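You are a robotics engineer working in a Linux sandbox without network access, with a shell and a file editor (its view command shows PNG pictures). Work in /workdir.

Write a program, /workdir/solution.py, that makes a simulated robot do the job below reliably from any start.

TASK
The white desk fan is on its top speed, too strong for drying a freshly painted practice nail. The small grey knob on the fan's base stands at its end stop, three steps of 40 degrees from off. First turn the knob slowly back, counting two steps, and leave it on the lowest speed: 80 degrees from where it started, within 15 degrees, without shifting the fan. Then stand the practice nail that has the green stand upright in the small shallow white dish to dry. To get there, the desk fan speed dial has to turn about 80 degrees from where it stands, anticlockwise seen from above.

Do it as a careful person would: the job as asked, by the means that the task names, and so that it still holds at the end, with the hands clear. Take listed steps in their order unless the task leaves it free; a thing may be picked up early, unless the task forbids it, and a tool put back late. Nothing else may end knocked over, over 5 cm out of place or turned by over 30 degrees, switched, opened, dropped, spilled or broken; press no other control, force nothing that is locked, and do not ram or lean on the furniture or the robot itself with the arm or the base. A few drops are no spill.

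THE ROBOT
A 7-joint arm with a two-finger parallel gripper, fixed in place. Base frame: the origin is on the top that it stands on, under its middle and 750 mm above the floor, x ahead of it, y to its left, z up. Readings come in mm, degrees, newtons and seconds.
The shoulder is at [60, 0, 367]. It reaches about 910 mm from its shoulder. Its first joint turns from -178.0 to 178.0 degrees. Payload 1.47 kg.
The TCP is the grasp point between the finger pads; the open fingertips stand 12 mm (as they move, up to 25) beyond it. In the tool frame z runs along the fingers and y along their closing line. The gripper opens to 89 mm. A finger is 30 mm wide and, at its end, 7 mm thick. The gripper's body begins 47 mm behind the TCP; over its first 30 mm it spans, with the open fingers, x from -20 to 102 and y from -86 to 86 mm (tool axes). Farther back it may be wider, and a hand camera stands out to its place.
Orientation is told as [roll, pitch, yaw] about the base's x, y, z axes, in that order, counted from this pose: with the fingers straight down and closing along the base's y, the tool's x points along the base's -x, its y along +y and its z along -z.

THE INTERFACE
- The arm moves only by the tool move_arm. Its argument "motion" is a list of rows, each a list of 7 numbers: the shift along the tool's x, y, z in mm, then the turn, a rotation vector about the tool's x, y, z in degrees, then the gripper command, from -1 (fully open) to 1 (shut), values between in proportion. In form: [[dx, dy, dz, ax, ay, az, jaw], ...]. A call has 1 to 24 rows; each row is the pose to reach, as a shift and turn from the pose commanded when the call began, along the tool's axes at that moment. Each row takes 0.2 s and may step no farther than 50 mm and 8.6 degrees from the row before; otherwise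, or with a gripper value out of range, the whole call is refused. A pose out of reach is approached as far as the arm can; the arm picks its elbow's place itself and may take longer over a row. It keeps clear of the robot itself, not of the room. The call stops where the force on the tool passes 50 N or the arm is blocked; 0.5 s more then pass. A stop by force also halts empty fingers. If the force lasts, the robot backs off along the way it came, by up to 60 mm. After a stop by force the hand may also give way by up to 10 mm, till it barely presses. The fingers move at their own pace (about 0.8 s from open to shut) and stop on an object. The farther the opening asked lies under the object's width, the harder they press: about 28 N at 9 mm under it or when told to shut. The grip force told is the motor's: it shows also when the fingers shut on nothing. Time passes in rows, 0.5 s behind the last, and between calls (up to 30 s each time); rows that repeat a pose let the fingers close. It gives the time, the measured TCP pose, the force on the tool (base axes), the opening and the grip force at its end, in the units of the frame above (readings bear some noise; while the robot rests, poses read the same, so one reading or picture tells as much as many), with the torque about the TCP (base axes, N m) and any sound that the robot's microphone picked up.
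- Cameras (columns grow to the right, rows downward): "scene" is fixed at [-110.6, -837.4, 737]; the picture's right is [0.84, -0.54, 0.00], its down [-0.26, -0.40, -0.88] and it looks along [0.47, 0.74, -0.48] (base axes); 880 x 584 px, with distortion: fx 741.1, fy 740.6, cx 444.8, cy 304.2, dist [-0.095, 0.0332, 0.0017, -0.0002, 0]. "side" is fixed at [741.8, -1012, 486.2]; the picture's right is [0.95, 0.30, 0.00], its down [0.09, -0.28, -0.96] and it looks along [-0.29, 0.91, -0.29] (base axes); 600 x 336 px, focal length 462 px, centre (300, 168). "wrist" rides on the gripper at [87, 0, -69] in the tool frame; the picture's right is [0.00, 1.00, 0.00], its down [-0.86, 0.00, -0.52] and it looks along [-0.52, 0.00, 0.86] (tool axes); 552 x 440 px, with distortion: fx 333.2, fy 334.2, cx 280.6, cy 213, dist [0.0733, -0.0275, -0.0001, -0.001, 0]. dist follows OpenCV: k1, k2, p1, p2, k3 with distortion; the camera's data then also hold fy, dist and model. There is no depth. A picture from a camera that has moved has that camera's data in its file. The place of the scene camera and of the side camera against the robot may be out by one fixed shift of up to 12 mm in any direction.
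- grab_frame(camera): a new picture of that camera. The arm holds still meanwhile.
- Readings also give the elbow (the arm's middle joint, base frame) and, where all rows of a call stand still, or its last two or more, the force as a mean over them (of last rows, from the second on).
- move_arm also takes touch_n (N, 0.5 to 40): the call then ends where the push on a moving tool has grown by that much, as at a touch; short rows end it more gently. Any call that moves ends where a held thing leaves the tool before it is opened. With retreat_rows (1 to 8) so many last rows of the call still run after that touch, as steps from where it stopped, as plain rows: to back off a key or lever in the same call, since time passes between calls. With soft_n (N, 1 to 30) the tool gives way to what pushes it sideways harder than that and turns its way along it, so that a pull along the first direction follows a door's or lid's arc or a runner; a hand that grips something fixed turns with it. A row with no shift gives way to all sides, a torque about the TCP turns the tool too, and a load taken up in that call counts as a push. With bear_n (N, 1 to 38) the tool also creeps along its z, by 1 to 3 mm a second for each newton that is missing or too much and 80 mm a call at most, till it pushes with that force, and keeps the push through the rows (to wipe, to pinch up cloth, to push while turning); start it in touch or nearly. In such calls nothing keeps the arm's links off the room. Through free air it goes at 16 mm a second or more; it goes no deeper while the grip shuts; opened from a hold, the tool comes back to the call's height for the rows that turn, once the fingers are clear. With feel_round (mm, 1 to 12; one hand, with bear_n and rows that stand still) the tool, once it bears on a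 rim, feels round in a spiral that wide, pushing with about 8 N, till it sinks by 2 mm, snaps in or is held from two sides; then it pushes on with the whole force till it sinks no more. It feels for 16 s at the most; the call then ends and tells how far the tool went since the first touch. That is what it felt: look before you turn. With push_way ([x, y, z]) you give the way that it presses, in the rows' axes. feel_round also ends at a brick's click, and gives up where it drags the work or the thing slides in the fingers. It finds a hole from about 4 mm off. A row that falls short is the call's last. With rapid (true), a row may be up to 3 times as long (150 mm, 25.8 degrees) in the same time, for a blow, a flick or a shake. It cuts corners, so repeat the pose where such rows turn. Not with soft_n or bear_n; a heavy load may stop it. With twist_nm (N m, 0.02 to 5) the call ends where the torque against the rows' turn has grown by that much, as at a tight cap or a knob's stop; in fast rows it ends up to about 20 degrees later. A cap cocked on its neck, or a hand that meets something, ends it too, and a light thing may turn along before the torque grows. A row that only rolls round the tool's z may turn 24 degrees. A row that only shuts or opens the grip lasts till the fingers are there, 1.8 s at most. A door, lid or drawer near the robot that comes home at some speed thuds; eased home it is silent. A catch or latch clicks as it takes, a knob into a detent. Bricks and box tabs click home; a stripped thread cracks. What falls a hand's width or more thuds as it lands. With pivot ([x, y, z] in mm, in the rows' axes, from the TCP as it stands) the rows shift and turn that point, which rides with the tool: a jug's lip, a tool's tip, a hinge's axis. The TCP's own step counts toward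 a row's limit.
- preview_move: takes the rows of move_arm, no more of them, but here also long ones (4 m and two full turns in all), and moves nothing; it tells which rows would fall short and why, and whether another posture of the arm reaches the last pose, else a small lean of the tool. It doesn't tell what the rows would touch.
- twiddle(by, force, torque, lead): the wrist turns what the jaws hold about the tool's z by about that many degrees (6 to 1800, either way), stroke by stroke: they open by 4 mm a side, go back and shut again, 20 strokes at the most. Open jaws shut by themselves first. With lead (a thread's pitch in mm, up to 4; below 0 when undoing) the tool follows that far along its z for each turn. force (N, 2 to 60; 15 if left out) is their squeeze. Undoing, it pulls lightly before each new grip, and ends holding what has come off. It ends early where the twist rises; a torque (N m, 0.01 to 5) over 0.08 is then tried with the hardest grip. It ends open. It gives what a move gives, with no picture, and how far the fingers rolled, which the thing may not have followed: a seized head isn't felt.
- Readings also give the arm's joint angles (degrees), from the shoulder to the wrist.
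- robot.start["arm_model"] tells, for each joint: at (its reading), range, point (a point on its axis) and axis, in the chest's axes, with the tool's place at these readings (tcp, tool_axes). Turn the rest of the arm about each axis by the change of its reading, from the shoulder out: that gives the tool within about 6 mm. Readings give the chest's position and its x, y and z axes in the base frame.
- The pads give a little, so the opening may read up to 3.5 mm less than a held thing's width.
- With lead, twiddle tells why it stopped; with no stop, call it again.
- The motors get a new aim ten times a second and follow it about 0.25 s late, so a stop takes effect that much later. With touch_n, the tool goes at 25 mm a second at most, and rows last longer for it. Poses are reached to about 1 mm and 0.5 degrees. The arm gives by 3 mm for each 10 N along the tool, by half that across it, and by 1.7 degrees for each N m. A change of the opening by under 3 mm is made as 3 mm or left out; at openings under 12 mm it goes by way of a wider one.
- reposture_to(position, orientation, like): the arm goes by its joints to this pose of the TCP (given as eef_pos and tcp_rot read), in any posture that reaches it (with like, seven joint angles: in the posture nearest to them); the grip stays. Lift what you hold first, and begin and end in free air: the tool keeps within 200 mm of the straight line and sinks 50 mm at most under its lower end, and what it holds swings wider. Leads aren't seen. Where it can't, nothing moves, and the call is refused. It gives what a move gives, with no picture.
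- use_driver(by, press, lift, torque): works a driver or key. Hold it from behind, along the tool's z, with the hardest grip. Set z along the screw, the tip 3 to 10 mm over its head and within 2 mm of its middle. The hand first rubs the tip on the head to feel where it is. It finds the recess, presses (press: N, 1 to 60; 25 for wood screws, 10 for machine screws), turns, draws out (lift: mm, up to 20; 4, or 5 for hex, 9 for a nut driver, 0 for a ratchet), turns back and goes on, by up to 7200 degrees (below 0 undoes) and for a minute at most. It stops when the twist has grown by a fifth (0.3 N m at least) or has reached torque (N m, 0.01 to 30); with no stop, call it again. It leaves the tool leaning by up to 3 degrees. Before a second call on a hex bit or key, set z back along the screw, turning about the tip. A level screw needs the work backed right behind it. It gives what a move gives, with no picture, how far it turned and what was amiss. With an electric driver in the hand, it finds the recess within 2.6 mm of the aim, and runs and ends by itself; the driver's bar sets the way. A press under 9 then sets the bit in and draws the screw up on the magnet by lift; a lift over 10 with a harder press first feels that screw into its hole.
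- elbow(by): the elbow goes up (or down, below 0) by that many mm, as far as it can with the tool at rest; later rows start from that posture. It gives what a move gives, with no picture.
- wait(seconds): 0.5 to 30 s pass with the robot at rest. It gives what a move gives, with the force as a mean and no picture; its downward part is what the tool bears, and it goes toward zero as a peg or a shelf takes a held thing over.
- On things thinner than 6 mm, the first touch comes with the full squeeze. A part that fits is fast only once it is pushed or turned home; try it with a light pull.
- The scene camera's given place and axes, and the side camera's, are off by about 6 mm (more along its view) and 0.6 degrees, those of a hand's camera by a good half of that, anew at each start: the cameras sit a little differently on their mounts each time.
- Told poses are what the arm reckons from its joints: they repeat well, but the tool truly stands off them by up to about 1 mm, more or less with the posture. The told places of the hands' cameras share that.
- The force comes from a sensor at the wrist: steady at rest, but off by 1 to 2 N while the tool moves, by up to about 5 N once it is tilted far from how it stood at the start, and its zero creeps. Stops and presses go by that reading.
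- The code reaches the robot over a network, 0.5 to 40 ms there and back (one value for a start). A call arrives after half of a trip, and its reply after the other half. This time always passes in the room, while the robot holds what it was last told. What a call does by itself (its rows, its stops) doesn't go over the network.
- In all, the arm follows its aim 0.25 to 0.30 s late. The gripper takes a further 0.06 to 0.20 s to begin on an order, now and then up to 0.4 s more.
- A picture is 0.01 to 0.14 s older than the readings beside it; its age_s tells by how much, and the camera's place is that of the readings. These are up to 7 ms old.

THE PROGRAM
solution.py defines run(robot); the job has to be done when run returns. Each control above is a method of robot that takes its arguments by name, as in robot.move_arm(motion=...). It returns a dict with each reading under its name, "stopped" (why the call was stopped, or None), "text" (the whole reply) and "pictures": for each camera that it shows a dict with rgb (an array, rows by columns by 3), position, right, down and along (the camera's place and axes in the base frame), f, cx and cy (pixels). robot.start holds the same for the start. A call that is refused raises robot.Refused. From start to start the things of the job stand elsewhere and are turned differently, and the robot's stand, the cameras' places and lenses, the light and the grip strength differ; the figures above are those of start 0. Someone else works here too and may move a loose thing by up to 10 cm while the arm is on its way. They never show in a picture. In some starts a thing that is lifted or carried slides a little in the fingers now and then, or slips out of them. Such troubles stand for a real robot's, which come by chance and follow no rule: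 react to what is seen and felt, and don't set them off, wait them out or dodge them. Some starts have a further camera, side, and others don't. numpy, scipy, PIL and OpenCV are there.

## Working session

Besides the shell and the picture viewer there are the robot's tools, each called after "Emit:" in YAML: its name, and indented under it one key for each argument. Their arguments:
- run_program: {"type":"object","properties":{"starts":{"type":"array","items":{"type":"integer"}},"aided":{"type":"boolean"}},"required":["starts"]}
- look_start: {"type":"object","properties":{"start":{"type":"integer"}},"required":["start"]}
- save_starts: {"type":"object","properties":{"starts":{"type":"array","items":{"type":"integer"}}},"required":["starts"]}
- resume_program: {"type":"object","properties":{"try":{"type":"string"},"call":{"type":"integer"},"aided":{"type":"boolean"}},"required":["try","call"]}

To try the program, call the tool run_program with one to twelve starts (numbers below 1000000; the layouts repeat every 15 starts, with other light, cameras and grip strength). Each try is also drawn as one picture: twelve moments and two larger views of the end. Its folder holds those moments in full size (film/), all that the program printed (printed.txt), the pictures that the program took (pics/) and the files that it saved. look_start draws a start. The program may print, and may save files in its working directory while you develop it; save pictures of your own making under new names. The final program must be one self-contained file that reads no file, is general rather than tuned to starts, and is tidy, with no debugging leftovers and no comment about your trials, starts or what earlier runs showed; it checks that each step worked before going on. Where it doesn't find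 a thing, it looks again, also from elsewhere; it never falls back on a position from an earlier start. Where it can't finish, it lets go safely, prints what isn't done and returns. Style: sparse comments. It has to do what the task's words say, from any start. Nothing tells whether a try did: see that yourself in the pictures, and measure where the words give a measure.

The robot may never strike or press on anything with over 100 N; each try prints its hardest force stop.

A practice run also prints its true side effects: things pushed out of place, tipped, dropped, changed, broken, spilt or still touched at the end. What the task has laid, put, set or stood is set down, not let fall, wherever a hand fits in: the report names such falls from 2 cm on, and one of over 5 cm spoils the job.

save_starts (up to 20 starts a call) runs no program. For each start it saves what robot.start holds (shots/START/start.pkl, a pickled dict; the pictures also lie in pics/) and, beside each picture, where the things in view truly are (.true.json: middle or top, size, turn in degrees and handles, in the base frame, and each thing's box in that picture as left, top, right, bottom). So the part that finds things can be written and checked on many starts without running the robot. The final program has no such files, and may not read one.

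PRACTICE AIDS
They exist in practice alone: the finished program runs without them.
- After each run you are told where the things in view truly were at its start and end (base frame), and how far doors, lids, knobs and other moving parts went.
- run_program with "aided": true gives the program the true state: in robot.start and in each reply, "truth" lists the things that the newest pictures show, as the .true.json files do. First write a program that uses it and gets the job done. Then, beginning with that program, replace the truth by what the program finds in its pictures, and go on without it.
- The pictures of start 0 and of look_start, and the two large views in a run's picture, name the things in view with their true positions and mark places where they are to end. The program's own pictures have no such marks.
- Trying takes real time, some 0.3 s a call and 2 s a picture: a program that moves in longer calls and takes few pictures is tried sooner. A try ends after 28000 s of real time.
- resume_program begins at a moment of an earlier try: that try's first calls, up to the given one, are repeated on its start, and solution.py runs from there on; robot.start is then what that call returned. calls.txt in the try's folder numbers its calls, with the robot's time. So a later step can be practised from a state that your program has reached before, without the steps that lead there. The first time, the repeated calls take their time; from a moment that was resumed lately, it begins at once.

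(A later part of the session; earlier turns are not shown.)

```bash
cd /workdir; cmp main.py solution.py && echo same; wc -l solution.py; cat solution.py
```

```text
same
696 solution.py
"""Turn the desk fan down to its lowest speed, then stand the green practice nail in the white dish."""
from collections import namedtuple

import cv2
import numpy as np
from scipy.ndimage import map_coordinates
from scipy.optimize import least_squares
from scipy.spatial.transform import Rotation

# Lengths are in mm, angles in degrees, forces in N; the desk top is z = 0.
STEP, STEPS = 40.0, 2
KNOB_WIDTH, KNOB_SEAT = 31.5, 36.0
FOOT_RADIUS, FOOT_HEIGHT, KNOB_TO_FOOT = 105.5, 12.5, 66.6
DISH_RADIUS, DISH_FLAT, DISH_RIM = 55.0, 32.0, 24.0
STAND_RADIUS, NAIL_HEIGHT, FALLEN_TILT = 16.0, 28.0, 111.0

JAW_SPAN, FINGER_HALF, HAND_LENGTH = 89.0, 15.0, 270.0
TIP_REACH = 25.0  # fingertips beyond the TCP when closed on the knob or the stand
KNOB_LEAN = 50.0  # keeps the hand clear of the fan's cage and the camera clear of the desk
GRIP_LEAN, RELEASE_LEAN = 22.0, -56.0  # a fallen stand is turned up by leaning from one to the other
SLANT = 25.0  # for a stand that the upright hand cannot get at
WORK_YAW = 90.0
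NEAR, FAR = 300.0, 760.0  # the ring that is easily reached with the fingers straight down
CARRY = 36.0  # the stand's height over the desk while it is carried
UP = np.array([0.0, 0.0, 1.0])

HUB = np.array([470.0, -40.0, 315.0])
HUB_POSTURE = [42, -23, -50, 130, -8, 66, 93]  # elbow high, wrist roll far from its limits
FAN_LOOKS = [(HUB, 85, 22), (HUB, 55, 25), (HUB + [-40, 80, 0], 45, 15), (HUB, 120, 22), (HUB, 90, 0)]
DESK_LOOKS = [(HUB, 90), (HUB + [-80, 140, -20], 90), (HUB + [120, 20, -20], 90), (HUB + [-110, -80, 0], 75)]
LOOK_HEIGHT = 130.0
STAND_LOOKS = [(-105, 0, LOOK_HEIGHT), (-35, 75, LOOK_HEIGHT), (-10, -15, LOOK_HEIGHT)]  # ahead, to the left, up

MOUNT_SLACK = [3, 3, 6, 0.35, 0.35, 0.35]
CELL = 2.0
GRID = np.stack(np.meshgrid(np.arange(100, 900, CELL), np.arange(-300, 540, CELL), indexing="ij"), -1)


class Failed(Exception):
    pass


# ---------------------------------------------------------------- geometry

def toward(angle):
    return np.array([np.cos(np.radians(angle)), np.sin(np.radians(angle)), 0.0])


def bearing(vector):
    return np.degrees(np.arctan2(vector[1], vector[0]))


def spin(angle):
    return Rotation.from_euler("z", angle, degrees=True).as_matrix()


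def tool_axes(roll_pitch_yaw):
    return Rotation.from_euler("xyz", roll_pitch_yaw, degrees=True).as_matrix() @ np.diag([-1.0, 1.0, -1.0])


def attitude(yaw, lean=0.0):
    """Fingers down and leaning toward `yaw`, with the camera on the opposite side."""
    return tool_axes([0, -lean, yaw])


def at(point, z):
    return np.array([point[0], point[1], z], float)


def apart(a, b):
    return float(np.hypot(a[0] - b[0], a[1] - b[1]))


def within_reach(point):
    radius = apart(point, (0, 0))
    return at(point * np.clip(radius, NEAR, FAR) / radius, point[2])


def ring(radius, z, count=48):
    angles = np.linspace(0, 2 * np.pi, count, endpoint=False)
    return np.c_[radius * np.cos(angles), radius * np.sin(angles), np.full(count, float(z))]


def box(xs, ys, zs):
    return np.array([[x, y, z] for x in xs for y in ys for z in zs], float)


def placed(points, pose):
    """Model points at a pose of (x, y, turn), which may go on with (z, tilt toward that turn)."""
    x, y, turn, z, tilt = (*pose, 0.0, 0.0)[:5]
    return Rotation.from_euler("yz", [tilt, turn], degrees=True).apply(points) + [x, y, z]


# The knob's pose is (x, y, direction of its ridge); the heading points from it to the middle of the foot.
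Fan = namedtuple("Fan", "knob heading")

# A shape is a list of convex parts and the picture channel that falls off across its outline.
Shape = namedtuple("Shape", "parts channel")
KNOB = Shape([np.vstack([ring(16, KNOB_SEAT), ring(15.1, 50)]), box((-15, 15), (-3.8, 3.8), (50, 61))], "dark")
FOOT = Shape([np.vstack([ring(FOOT_RADIUS, 0), ring(FOOT_RADIUS, FOOT_HEIGHT)])], "blue")
DISH = Shape([np.vstack([ring(DISH_RADIUS, DISH_RIM), ring(DISH_RADIUS - 1, DISH_RIM - 2)])], "blue")
DISC = Shape([np.vstack([ring(STAND_RADIUS, -2), ring(STAND_RADIUS, 2)])], "cool")
STAND = Shape(DISC.parts + [np.vstack([ring(5, 2, 16), ring(5, 26, 16)])], "cool")
NAIL = ring(14, NAIL_HEIGHT)
HAND = box((-102, 40), (-86, 86), (0,))


# ---------------------------------------------------------------- vision

class View:
    """A picture with its camera model and colour classes. `mount` corrects the camera's told pose."""

    def __init__(self, picture, mount=(0,) * 6):
        self.told_place = np.array(picture["position"], float)
        self.told_axes = np.array([picture["right"], picture["down"], picture["along"]], float)
        self.focal = np.array([picture["f"], picture.get("fy", picture["f"])])
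        self.centre = np.array([picture["cx"], picture["cy"]])
        self.dist = np.array(picture.get("dist", np.zeros(5)), float)
        self.remount(mount)

        r, g, b = cv2.split(cv2.GaussianBlur(np.asarray(picture["rgb"], np.float32), (0, 0), 0.8) + 4)
        light, redness, blueness = (r + g + b) / 3, np.log(r / g), np.log(b / g)
        self.desk = (redness - blueness > 0.45) & (blueness < -0.15) & (redness > 0.15)
        level = np.median(light[self.desk]) if self.desk.any() else np.median(light)
        self.light, self.dark, self.blue, self.cool = light / level, -light / level, b / level, (g - r) / level
        self.lit = self.light > 0.55
        self.green = (redness < -0.2) & (blueness < 0.0) & (redness + blueness < -0.35) & (self.light > 0.2)
        self.white = (np.abs(redness) < 0.2) & (np.abs(blueness + 0.05) < 0.22) & (self.light > 0.75)

    def remount(self, mount):
        self.place = self.told_place + np.dot(mount[:3], self.told_axes)
        self.axes = Rotation.from_rotvec(mount[3:], degrees=True).as_matrix() @ self.told_axes

    def project(self, points):
        local = (np.asarray(points, float) - self.place) @ self.axes.T
        x, y = np.moveaxis(np.clip(local[..., :2] / np.maximum(local[..., 2:], 1.0), -1.5, 1.5), -1, 0)
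        k1, k2, p1, p2, k3 = self.dist
        s = x * x + y * y
        gain = 1 + s * (k1 + s * (k2 + s * k3))
        u = x * gain + 2 * p1 * x * y + p2 * (s + 2 * x * x)
        v = y * gain + 2 * p2 * x * y + p1 * (s + 2 * y * y)
        return np.stack([u, v], -1) * self.focal + self.centre

    def sample(self, image, points):
        return pixels(image, self.project(points))

    def plan(self, image, z):
        """The image as seen from straight above, for things at height z."""
        return self.sample(image, np.dstack([GRID, np.full(GRID.shape[:2], z)]))


def pixels(image, uv, outside=0.0):
    return map_coordinates(image.astype(np.float32), [uv[..., 1], uv[..., 0]], order=1, cval=outside)


def outline(view, shape, pose):
    """Model points on the shape's silhouette, with their outward normals in the picture."""
    hulls = []
    for part in shape.parts:
        uv = view.project(placed(part, pose)).astype(np.float32)
        order = cv2.convexHull(uv, returnPoints=False).ravel()
        hulls.append((part[order], uv[order]))
    points, normals = [], []
    for corners, uv in hulls:
        side = np.roll(uv, -1, 0) - uv
        length = np.linalg.norm(side, axis=1) + 1e-6
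        ends = np.cumsum(length)
        marks = (np.arange(80) + 0.5) / 80 * ends[-1]
        i = np.searchsorted(ends, marks)
        t = (1 - (ends[i] - marks) / length[i])[:, None]
        outer = [all(cv2.pointPolygonTest(other, tuple(map(float, q)), True) < -0.3 for _, other in hulls if other is not uv)
                 for q in uv[i] + t * side[i]]
        points.append((corners[i] + t * (np.roll(corners, -1, 0) - corners)[i])[outer])
        normals.append((side[i, ::-1] * [1, -1] / length[i, None])[outer])
    return np.vstack(points), np.vstack(normals)


def edges(view, shape, pose, reach):
    """For each outline point, the strongest edge within `reach` pixels and whether it is a clear one."""
    points, normals = outline(view, shape, pose)
    uv = view.project(placed(points, pose))
    steps = np.arange(-reach - 1, reach + 1.1, 0.25)
    profile = pixels(getattr(view, shape.channel), uv[:, None] + steps[:, None] * normals[:, None], np.nan)
    fall = np.nan_to_num(profile[:, :-8] - profile[:, 8:])
    offset, strength = steps[4 + fall.argmax(1)], fall.max(1)
    clear = strength > max(0.04, 0.25 * np.percentile(strength, 75))
    return points, normals, uv + offset[:, None] * normals, offset, clear


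def support(view, shape, pose, tolerance=2.0):
    """The share of the outline that lies within `tolerance` pixels of an edge."""
    *_, offset, clear = edges(view, shape, pose, 2 * tolerance + 1)
    return float(np.mean(clear & (np.abs(offset) <= tolerance)))


def fit_all(views, shapes, poses, reaches, calibrate=False):
    """Pull the shapes' outlines onto the edges; with `calibrate` the camera's mount is fitted as well."""
    count = np.size(poses)
    prior = np.r_[np.ravel(poses), np.zeros(6 if calibrate else 0)]
    slack = np.r_[np.full(count, 100.0), MOUNT_SLACK][:len(prior)]

    def split(state):
        return state[:count].reshape(len(shapes), -1), state[count:]

    def residuals(trial, found):
        trial_poses, mount = split(trial)
        errors = [(trial - prior) / slack]
        for view, k, (points, normals, targets, _, clear) in found:
            if calibrate:
                view.remount(mount)
            error = ((view.project(placed(points, trial_poses[k])) - targets) * normals).sum(1)[clear]
            errors.append(0.6 * np.sign(error) * np.sqrt(np.log1p(error ** 2)))
        return np.concatenate(errors)

    state = prior
    for reach in reaches:
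        found = [(view, k, edges(view, shapes[k], pose, reach)) for view in views for k, pose in enumerate(split(state)[0])]
        state = least_squares(residuals, state, args=(found,), max_nfev=25).x
        residuals(state, found)
    return split(state)


def fit(views, shape, pose, reaches):
    return fit_all(views, [shape], [pose], reaches)[0][0]


def white_rounds(view, shape, radius, z):
    """Centres of white round things of this shape, the best first."""
    span = np.arange(-radius - 16, radius + 17, CELL)
    r = np.hypot(*np.meshgrid(span, span))
    white, lit = view.plan(view.white, z), view.plan(view.lit, z)
    score = 0
    for kernel, sign in ((r < radius - 4, 1), ((r > radius + 5) & (r < radius + 16), -1)):
        kernel = (kernel / kernel.sum()).astype(np.float32)
        seen = cv2.filter2D(lit, -1, kernel, borderType=cv2.BORDER_CONSTANT)
        share = cv2.filter2D(white, -1, kernel, borderType=cv2.BORDER_CONSTANT) / np.maximum(seen, 0.01)
        score = score + np.where(seen > 0.45, sign * share, -1)
    for _ in range(3):
        best = np.unravel_index(score.argmax(), score.shape)
        if score[best] < 0.5:
            return
        score[np.linalg.norm(GRID - GRID[best], axis=2) < radius] = 0
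        pose = fit([view], shape, at(GRID[best], 0), (12, 6, 3))
        if support(view, shape, pose, 3.5) > 0.55:
            yield at(pose, 0)


def find_dish(view):
    return next(white_rounds(view, DISH, DISH_RADIUS, DISH_RIM), None)


def fit_knob(views, guess):
    """The knob's pose, trying its ridge all ways round."""
    poses = [fit(views, KNOB, at(guess, angle), (8, 4)) for angle in range(0, 180, 30)]
    return max(poses, key=lambda pose: sum(support(view, KNOB, pose, 1.0) for view in views))


def find_fan(view):
    for foot in white_rounds(view, FOOT, FOOT_RADIUS, FOOT_HEIGHT):
        angles = np.arange(-180, 180, 2)
        spots = np.array([foot - KNOB_TO_FOOT * toward(a) for a in angles])[:, None]
        middle = view.sample(view.light, spots + np.vstack([ring(4, 46, 6), ring(10, 46, 12)])).mean(1)
        around = np.percentile(view.sample(view.light, spots + ring(29, KNOB_SEAT)), 25, axis=1)
        contrast = (around - middle) / np.maximum(around, 0.75)
        knob = fit_knob([view], spots[contrast.argmax(), 0])
        if contrast.max() > 0.2 and support(view, KNOB, knob, 1.5) > 0.7:
            return Fan(knob, bearing(foot - knob))
    return None


def green_spot(view):
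    """The middle of the largest green patch on the desk that could be the stand."""
    green = cv2.morphologyEx((view.plan(view.green, 8) > 0.5).astype(np.uint8), cv2.MORPH_CLOSE, np.ones((7, 7), np.uint8))
    _, _, stats, middles = cv2.connectedComponentsWithStats(green)
    areas = stats[:, cv2.CC_STAT_AREA] * CELL ** 2
    spots = [at(GRID[0, 0] + CELL * middles[k, ::-1], 8) for k in np.argsort(-areas) if k and 100 < areas[k] < 3500]
    return next((spot for spot in spots if view.sample(view.desk, spot + ring(80, -8)).mean() > 0.2), None)


def green_overlap(view, pose):
    """How well the stand at this pose accounts for the green around it; the nail may hide some."""
    def drawn(*parts):
        mask = np.zeros(view.green.shape, np.uint8)
        for part in parts:
            cv2.fillConvexPoly(mask, cv2.convexHull(view.project(part).round().astype(np.int32)), 1)
        return mask > 0

    stand = drawn(*[placed(part, pose) for part in STAND.parts])
    green = view.green & drawn(placed(box(*[(-35, 35)] * 3), pose))
    return (green & stand).sum() / max((green | (stand & ~drawn(placed(NAIL, pose)))).sum(), 50)


def is_fallen(stand):
    return stand[4] > 50


def fit_stand(views, spots):
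    """The pose of the stand's disc, upright or fallen, from its green spot in each view; None if nothing fits."""
    rays = [(spot - view.place) / np.linalg.norm(spot - view.place) for view, spot in zip(views, spots)]
    across = [np.eye(3) - np.outer(ray, ray) for ray in rays]
    middle = np.linalg.solve(sum(across), sum(a @ spot for a, spot in zip(across, spots)))
    best, best_score = None, 0.0
    for shape, tilt, turns in ((DISC, 5, 4), (STAND, FALLEN_TILT, 8)):
        for turn in np.arange(turns) * 360 / turns:
            x, y, z = middle - placed(3 * UP, (0, 0, turn, 0, tilt))
            pose = fit(views, shape, (x, y, turn, z, tilt), (12, 7, 4, 2))
            axis = placed(UP, pose) - placed(0 * UP, pose)
            pose[2], pose[4] = bearing(axis), np.degrees(np.arccos(np.clip(axis[2], -1, 1)))
            overlaps = [green_overlap(view, pose) for view in views]
            score = np.mean(overlaps) + 0.3 * np.mean([support(view, shape, pose, 1.0) for view in views])
            plausible = -6 < pose[3] < 45 and pose[3] + NAIL_HEIGHT * axis[2] > -6 and (shape is STAND or not is_fallen(pose))
            if plausible and min(overlaps) > 0.45 and score > best_score:
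                best, best_score = pose, score
    return best


# ---------------------------------------------------------------- motion

class Arm:
    """Keeps the commanded pose, so that moves can be given as a place, a yaw and a lean in the base frame."""

    def __init__(self, robot):
        self.robot, self.state = robot, robot.start
        self.jaw = -1.0
        # The yaw is counted on with the wrist's roll, so that it never turns through the joint's stop.
< truncated lines 329-370 >
...ep[3:]) for step in steps]

    def go(self, tip, yaw=None, lean=None, pace=30.0, **options):
        if not self.follow(self.line(tip, yaw, lean, pace), **options):
            raise Failed(self.state["stopped"] or "the place is out of the arm's reach")

    def feel(self, tip):
        """Creep toward `tip`; True if something is touched on the way."""
        return not self.follow(self.line(tip, pace=2.0), touch_n=3)

    def grip(self, opening):
        self.jaw = float(np.clip(1 - 2 * opening / JAW_SPAN, -1, 1))
        self.state = self.robot.move_arm(motion=[[0, 0, 0, 0, 0, 0, self.jaw]])

    def to_hub(self):
        """Swing to free air over the desk's middle and take up the working posture there."""
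        if self.tip[1] > 100 and abs(self.lean) < 5:
            self.go(at(self.tip, max(self.tip[2], HUB[2] - 20)))
        self.go(HUB, self.yaw + bearing(HUB) - bearing(self.place), 0)
        try:
            self.state = self.robot.reposture_to(position=self.place.tolist(), orientation=[0, 0, WORK_YAW], like=HUB_POSTURE)
        except self.robot.Refused:
            return self.go(HUB, WORK_YAW)
        self.yaw, self.axes = WORK_YAW, attitude(WORK_YAW)
        if self.state["stopped"]:
            self.adopt_reading()
            raise Failed("the arm did not reach its working posture")


# ---------------------------------------------------------------- the job

class Job:
    def __init__(self, robot):
        self.robot, self.arm = robot, Arm(robot)
        self.mount = np.zeros(6)
        self.fan = self.dish = None
        self.bare = np.zeros(GRID.shape[:2], bool)
        self.gripping = False

    def look(self, camera="wrist"):
        picture = self.robot.grab_frame(camera=camera)["pictures"][camera]
        return View(picture, self.mount) if camera == "wrist" else View(picture)

    def holds(self):
        return self.gripping and self.arm.width > (1 - self.arm.jaw) * JAW_SPAN / 2 + 2

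    def let_go(self):
        """Set down what is held, open no wider than needed, and draw back."""
        arm = self.arm
        if self.holds():
            arm.feel(at(arm.tip, -6))
        self.gripping = False
        if arm.tip[2] < 90:
            arm.grip(max(arm.width, 41 if arm.lean < 40 else KNOB_WIDTH + 20))
            arm.follow(arm.line(arm.tip - 60 * arm.axes[:, 2], pace=10.0))
        arm.grip(JAW_SPAN)

    # ---- the fan

    def search_fan(self):
        for camera in ("wrist", "scene"):
            for place, yaw, lean in FAN_LOOKS:
                self.arm.go(place, yaw, lean)
                fan = find_fan(self.look(camera))
                if fan is not None:
                    return fan
        raise Failed("the fan's knob was not found")

    def measure_fan(self, fan):
        """Knob and foot from three sides; their known sizes also calibrate the hand camera."""
        for _ in range(4):
            views = []
            for yaw in fan.heading + np.array([35, -35, 0]):
                self.arm.go(at(fan.knob - 110 * toward(yaw), 140), yaw, 12)
                views.append(self.look())
            seen = next(filter(None, map(find_fan, views[::-1])), None)
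            if seen is None:
                fan = self.search_fan()
                continue
            guesses = [fit_knob(views, seen.knob), at(seen.knob + KNOB_TO_FOOT * toward(seen.heading), 0)]
            (knob, foot), mount = fit_all(views, [KNOB, FOOT], guesses, (8, 4, 2, 2), calibrate=True)
            if apart(knob, fan.knob) < 40 and min(support(view, KNOB, knob) for view in views) > 0.75:
                self.mount = mount
                return Fan(knob, bearing(foot - knob))
            fan = seen
        raise Failed("the knob could not be measured")

    def turn_knob(self, fan, angle):
        """Grip the knob at a slant and carry the hand round the knob's own upright axis."""
        arm, seat = self.arm, at(fan.knob, KNOB_SEAT + 3)

        def tip(yaw, back=0.0):
            axes = attitude(yaw, KNOB_LEAN)
            return seat - FINGER_HALF * axes[:, 0] - back * axes[:, 2]

        yaw = fan.heading + 5 - angle / 2
        arm.grip(KNOB_WIDTH + 20)
        arm.go(tip(fan.heading, 90), fan.heading, KNOB_LEAN)
        arm.go(tip(yaw, 60), yaw)
        arm.go(tip(yaw), pace=6.0, touch_n=4)
        tare = arm.axes.T @ arm.force()
        arm.grip(KNOB_WIDTH - 16)
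        if abs(arm.width - KNOB_WIDTH) > 2.5:
            raise Failed("the knob is not between the fingers")

        steps = max(1, round(abs(angle) / STEP))
        for _ in range(steps):
            for _ in range(4):
                # Yield to any sideways pull, so that the fan stays where it is.
                pull = at(arm.force() - arm.axes @ tare, 0)
                if np.linalg.norm(pull) > 1.5:
                    seat += np.clip(0.2 * pull, -1.5, 1.5)
                yaws = yaw + np.linspace(0, angle / steps / 4, 6)
                if not arm.follow([(tip(y, TIP_REACH), y, KNOB_LEAN) for y in yaws], twist_nm=0.6):
                    raise Failed("the knob resists")
                yaw = yaws[-1]
            self.robot.wait(seconds=1.0)

    def slow_fan(self):
        self.arm.to_hub()
        fan = self.measure_fan(self.search_fan())
        left = STEP * STEPS
        goal = fan.knob[2] - fan.heading + left
        for _ in range(4):
            try:
                self.turn_knob(fan, left)
            except Failed as trouble:
                print(f"Looking at the knob again: {trouble}")
            self.let_go()
            fan = self.measure_fan(fan)
            # The ridge looks the same after half a turn.
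            left = (goal - (fan.knob[2] - fan.heading) + 60) % 180 - 60
            if abs(left) < 8:
                self.fan = fan
                return
        raise Failed(f"the knob is {abs(left):.0f} degrees off the lowest speed")

    # ---- the nail

    def crowding(self, tip, yaw):
        """How far the upright hand would reach into the space that is kept free before the fan's cage."""
        corners = placed(HAND, at(tip, yaw)) - at(self.fan.knob, 0)
        return max(0.0, (corners @ toward(self.fan.heading)).max() + 25)

    def hover(self, tip, yaw):
        self.arm.go(within_reach(tip - self.crowding(tip, yaw) * toward(self.fan.heading)), yaw, 0)

    def watch(self):
        """A new picture, noting the dish and the bare desk in it."""
        view = self.look()
        dish = find_dish(view)
        gone = self.dish is None or view.sample(view.desk, self.dish + ring(DISH_RADIUS - 8, DISH_RIM)).mean() > 0.1
        if dish is not None or gone:
            self.dish = dish
        self.bare |= view.plan(view.desk, 0) > 0.5
        return view

    def desk_looks(self):
        yield from DESK_LOOKS
        # The dish's rim may hide the stand.
        if self.dish is not None:
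            for yaw in (bearing(self.dish) + 15, 150):
                yield at(self.dish, 200) - 70 * toward(yaw), yaw

    def search_desk(self):
        self.arm.to_hub()
        self.dish = spot = None
        self.bare[:] = False
        for tip, yaw in self.desk_looks():
            self.hover(tip, yaw)
            seen = green_spot(self.watch())
            spot = spot if seen is None else seen
            if spot is not None and self.dish is not None:
                return spot
        raise Failed("the dish was not found" if self.dish is None else "the green stand was not found")

    def look_yaw(self, spot):
        """What stands right behind the dish is looked at along its rim."""
        side = bearing(spot - self.dish)
        if not (40 < apart(spot, self.dish) < 95 and 10 < side < 170):
            return WORK_YAW
        return side + 90 if side < 70 else side - 90

    def measure_stand(self, spot):
        """The stand's pose from three pictures taken above it, starting at `spot`."""
        for turn in (0, 0, -35, 35, 0, -35, 35):
            if spot is None or self.dish is None or abs(self.arm.yaw - WORK_YAW) > 60:
                spot = self.search_desk()
            views, spots = [], []
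            yaw = np.clip(self.look_yaw(spot) + turn, bearing(spot) + 15, 160)
            for offset in STAND_LOOKS:
                self.hover(at(spot, 0) + spin(yaw) @ offset, yaw)
                views.append(self.watch())
                spots.append(green_spot(views[-1]))
                if spots[-1] is None or apart(spots[-1], spot) > 30:
                    break
            else:
                stand = fit_stand(views, spots)
                if stand is not None and self.dish is not None:
                    return stand
            spot = spots[-1]
        raise Failed("the green stand could not be made out")

    def free_yaw(self, stand, blocked):
        """The hand's direction that keeps the fingers, and then its body, over bare desk."""
        to_dish = np.linalg.norm(GRID - self.dish[:2], axis=2)
        taken = np.where(to_dish < DISH_RADIUS + 2, np.interp(to_dish, [30, 50], [0, 1]), ~self.bare)

        def cost(yaw):
            along, across = np.moveaxis((GRID - stand[:2]) @ spin(yaw)[:2, :2], -1, 0)
            fingers = (np.abs(along) < FINGER_HALF + 4) & (np.abs(np.abs(across) - 29) < 8)
            body = (along > -115) & (along < 55) & (np.abs(across) < 90)
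            tried = sum(abs(yaw - other) < 25 for other in blocked)
            awkward = abs(yaw - WORK_YAW) / 300 + self.crowding(stand, yaw) / 30
            return 10 * taken[fingers].mean() + taken[body].mean() + awkward + 3 * tried

        return min((yaw for yaw in range(30, 211, 15) if yaw > bearing(stand) + 20), key=cost)

    def approach(self, stand, blocked):
        """The hand's yaw and lean for this stand, and whether the fingers can get at its disc."""
        way, radius = bearing(stand), apart(stand, (0, 0))
        in_dish = apart(stand, self.dish) < DISH_RADIUS
        if is_fallen(stand):
            yaw = way + np.clip((stand[2] + 180 - way + 8) % 360 - 8, 8, 340)
            if yaw > way + 188 and not in_dish:
                # The camera is kept away from the tall things at the back; the stand is turned up later, in the dish.
                yaw -= 180
            for lean in (GRIP_LEAN, GRIP_LEAN / 2, 0.0):
                if NEAR - 20 < apart(stand, HAND_LENGTH * attitude(yaw, lean)[:, 2]) < FAR + 15:
                    break
            return yaw, lean, True
        if in_dish or (stand[4] > 15 and apart(stand, self.dish) < DISH_RADIUS + 25):
            return 45 + (bearing(stand[:2] - self.dish[:2]) - 45) % 180, 0.0, False
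        if radius < NEAR - 32:
            return way + 180, min((NEAR - radius) / 4.5, SLANT), False
        yaw = self.free_yaw(stand, blocked)
        if self.crowding(stand, yaw) > 0 or len(blocked) > 2:
            return yaw, SLANT, False
        return yaw, 0.0, len(blocked) < 2 and stand[4] < 15

    def confirm(self, stand):
        view = self.look()
        if view.sample(view.desk, placed(ring(11, 0), stand)).mean() > 0.6:
            raise Failed("the green stand is no longer where it was")

    def pick(self, stand, blocked):
        """Take the stand by its disc, away from the paint, or else by the nail's edges."""
        arm = self.arm
        yaw, lean, by_disc = self.approach(stand, blocked)
        way = attitude(yaw, lean)[:, 2]
        aim = at(stand, stand[3]) if by_disc else placed(NAIL_HEIGHT * UP, stand) + 10 * way
        depth = 0 if not by_disc else 5 if is_fallen(stand) else 10
        arm.grip(2 * STAND_RADIUS + 14)
        for tip in (arm.tip, aim - 120 * way, aim - 58 * way):
            if not arm.follow(arm.line(tip, yaw, lean), touch_n=5):
                blocked.append(yaw)
                raise Failed("the hand cannot get over the stand")
        self.confirm(stand)
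        touched = not arm.follow(arm.line(aim - 10 * way, pace=8.0), touch_n=4) or arm.feel(aim + depth * way)
        short = (aim - arm.tip) @ way
        if touched:
            arm.go(arm.tip - 2 * way)
        self.confirm(stand)
        if short < (0 if by_disc else 5):
            arm.grip(20 if by_disc else 6)
            self.gripping = (26 if by_disc else 12) < arm.width < 36
        if not self.gripping:
            blocked.append(yaw)
            raise Failed("the fingers did not get round the stand")

    def carry(self, stand):
        """Bring the stand over the dish's floor, passing just above the other things."""
        arm, home, width = self.arm, (self.arm.tip, self.arm.yaw), self.arm.width
        disc = (placed(DISC.parts[0], stand) - arm.tip) @ arm.axes
        lean = last_lean = arm.lean
        yaw, tipping = bearing(self.dish) + 90, 0.0
        if is_fallen(stand) and toward(arm.yaw) @ toward(stand[2]) < 0:
            # Turned up most of the way, the stand tips onto its disc toward the hand.
            lean, last_lean = 0.0, max(arm.lean - (stand[4] - 33), RELEASE_LEAN)
            yaw, tipping = yaw + 180, 9.0
        offset = attitude(yaw, last_lean) @ disc.mean(0) + tipping * toward(yaw)
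        height = CARRY + max(0.0, *(-(disc @ attitude(yaw, each)[2]).min() for each in (lean, last_lean)))

        arm.go(at(arm.tip, height), lean=lean, pace=8.0)
        if abs(arm.width - width) > 3:
            raise Failed("the stand slid in the fingers")
        for _ in range(4):
            goal = self.dish
            arm.go(at(goal - offset, height), yaw, pace=15.0)
            if not self.holds():
                raise Failed("the stand slipped out")
            self.watch()
            if self.dish is None:
                break
            if apart(self.dish, goal) < 4:
                return arm.go(arm.tip, lean=last_lean)
        arm.go(at(home[0], height), home[1], pace=15.0)
        raise Failed("the dish is no longer where it was")

    def dry_nail(self):
        spot, blocked = None, []
        for _ in range(10):
            stand = self.measure_stand(spot)
            if apart(stand, self.dish) < DISH_FLAT - STAND_RADIUS + 3 and stand[4] < 22:
                return
            if len(blocked) > 5:
                break
            try:
                self.pick(stand, blocked)
                blocked.clear()
                self.carry(stand)
            except Failed as trouble:
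                print(f"Looking for the nail again: {trouble}")
            spot = self.arm.tip
            self.let_go()
            self.hover(at(self.arm.tip, LOOK_HEIGHT), self.arm.yaw)
        raise Failed("the nail could not be stood in the dish")


def run(robot):
    job = Job(robot)
    steps = [(job.slow_fan, "turning the fan down to its lowest speed"), (job.dry_nail, "standing the green nail in the dish")]
    for k, (step, _) in enumerate(steps):
        try:
            step()
        except (Failed, robot.Refused, ValueError) as trouble:
            job.let_go()
            print(f"Not done: {'; '.join(name for _, name in steps[k:])} ({trouble}).")
            return
    print("Done: the fan is on its lowest speed and the green nail stands in the dish.")
```

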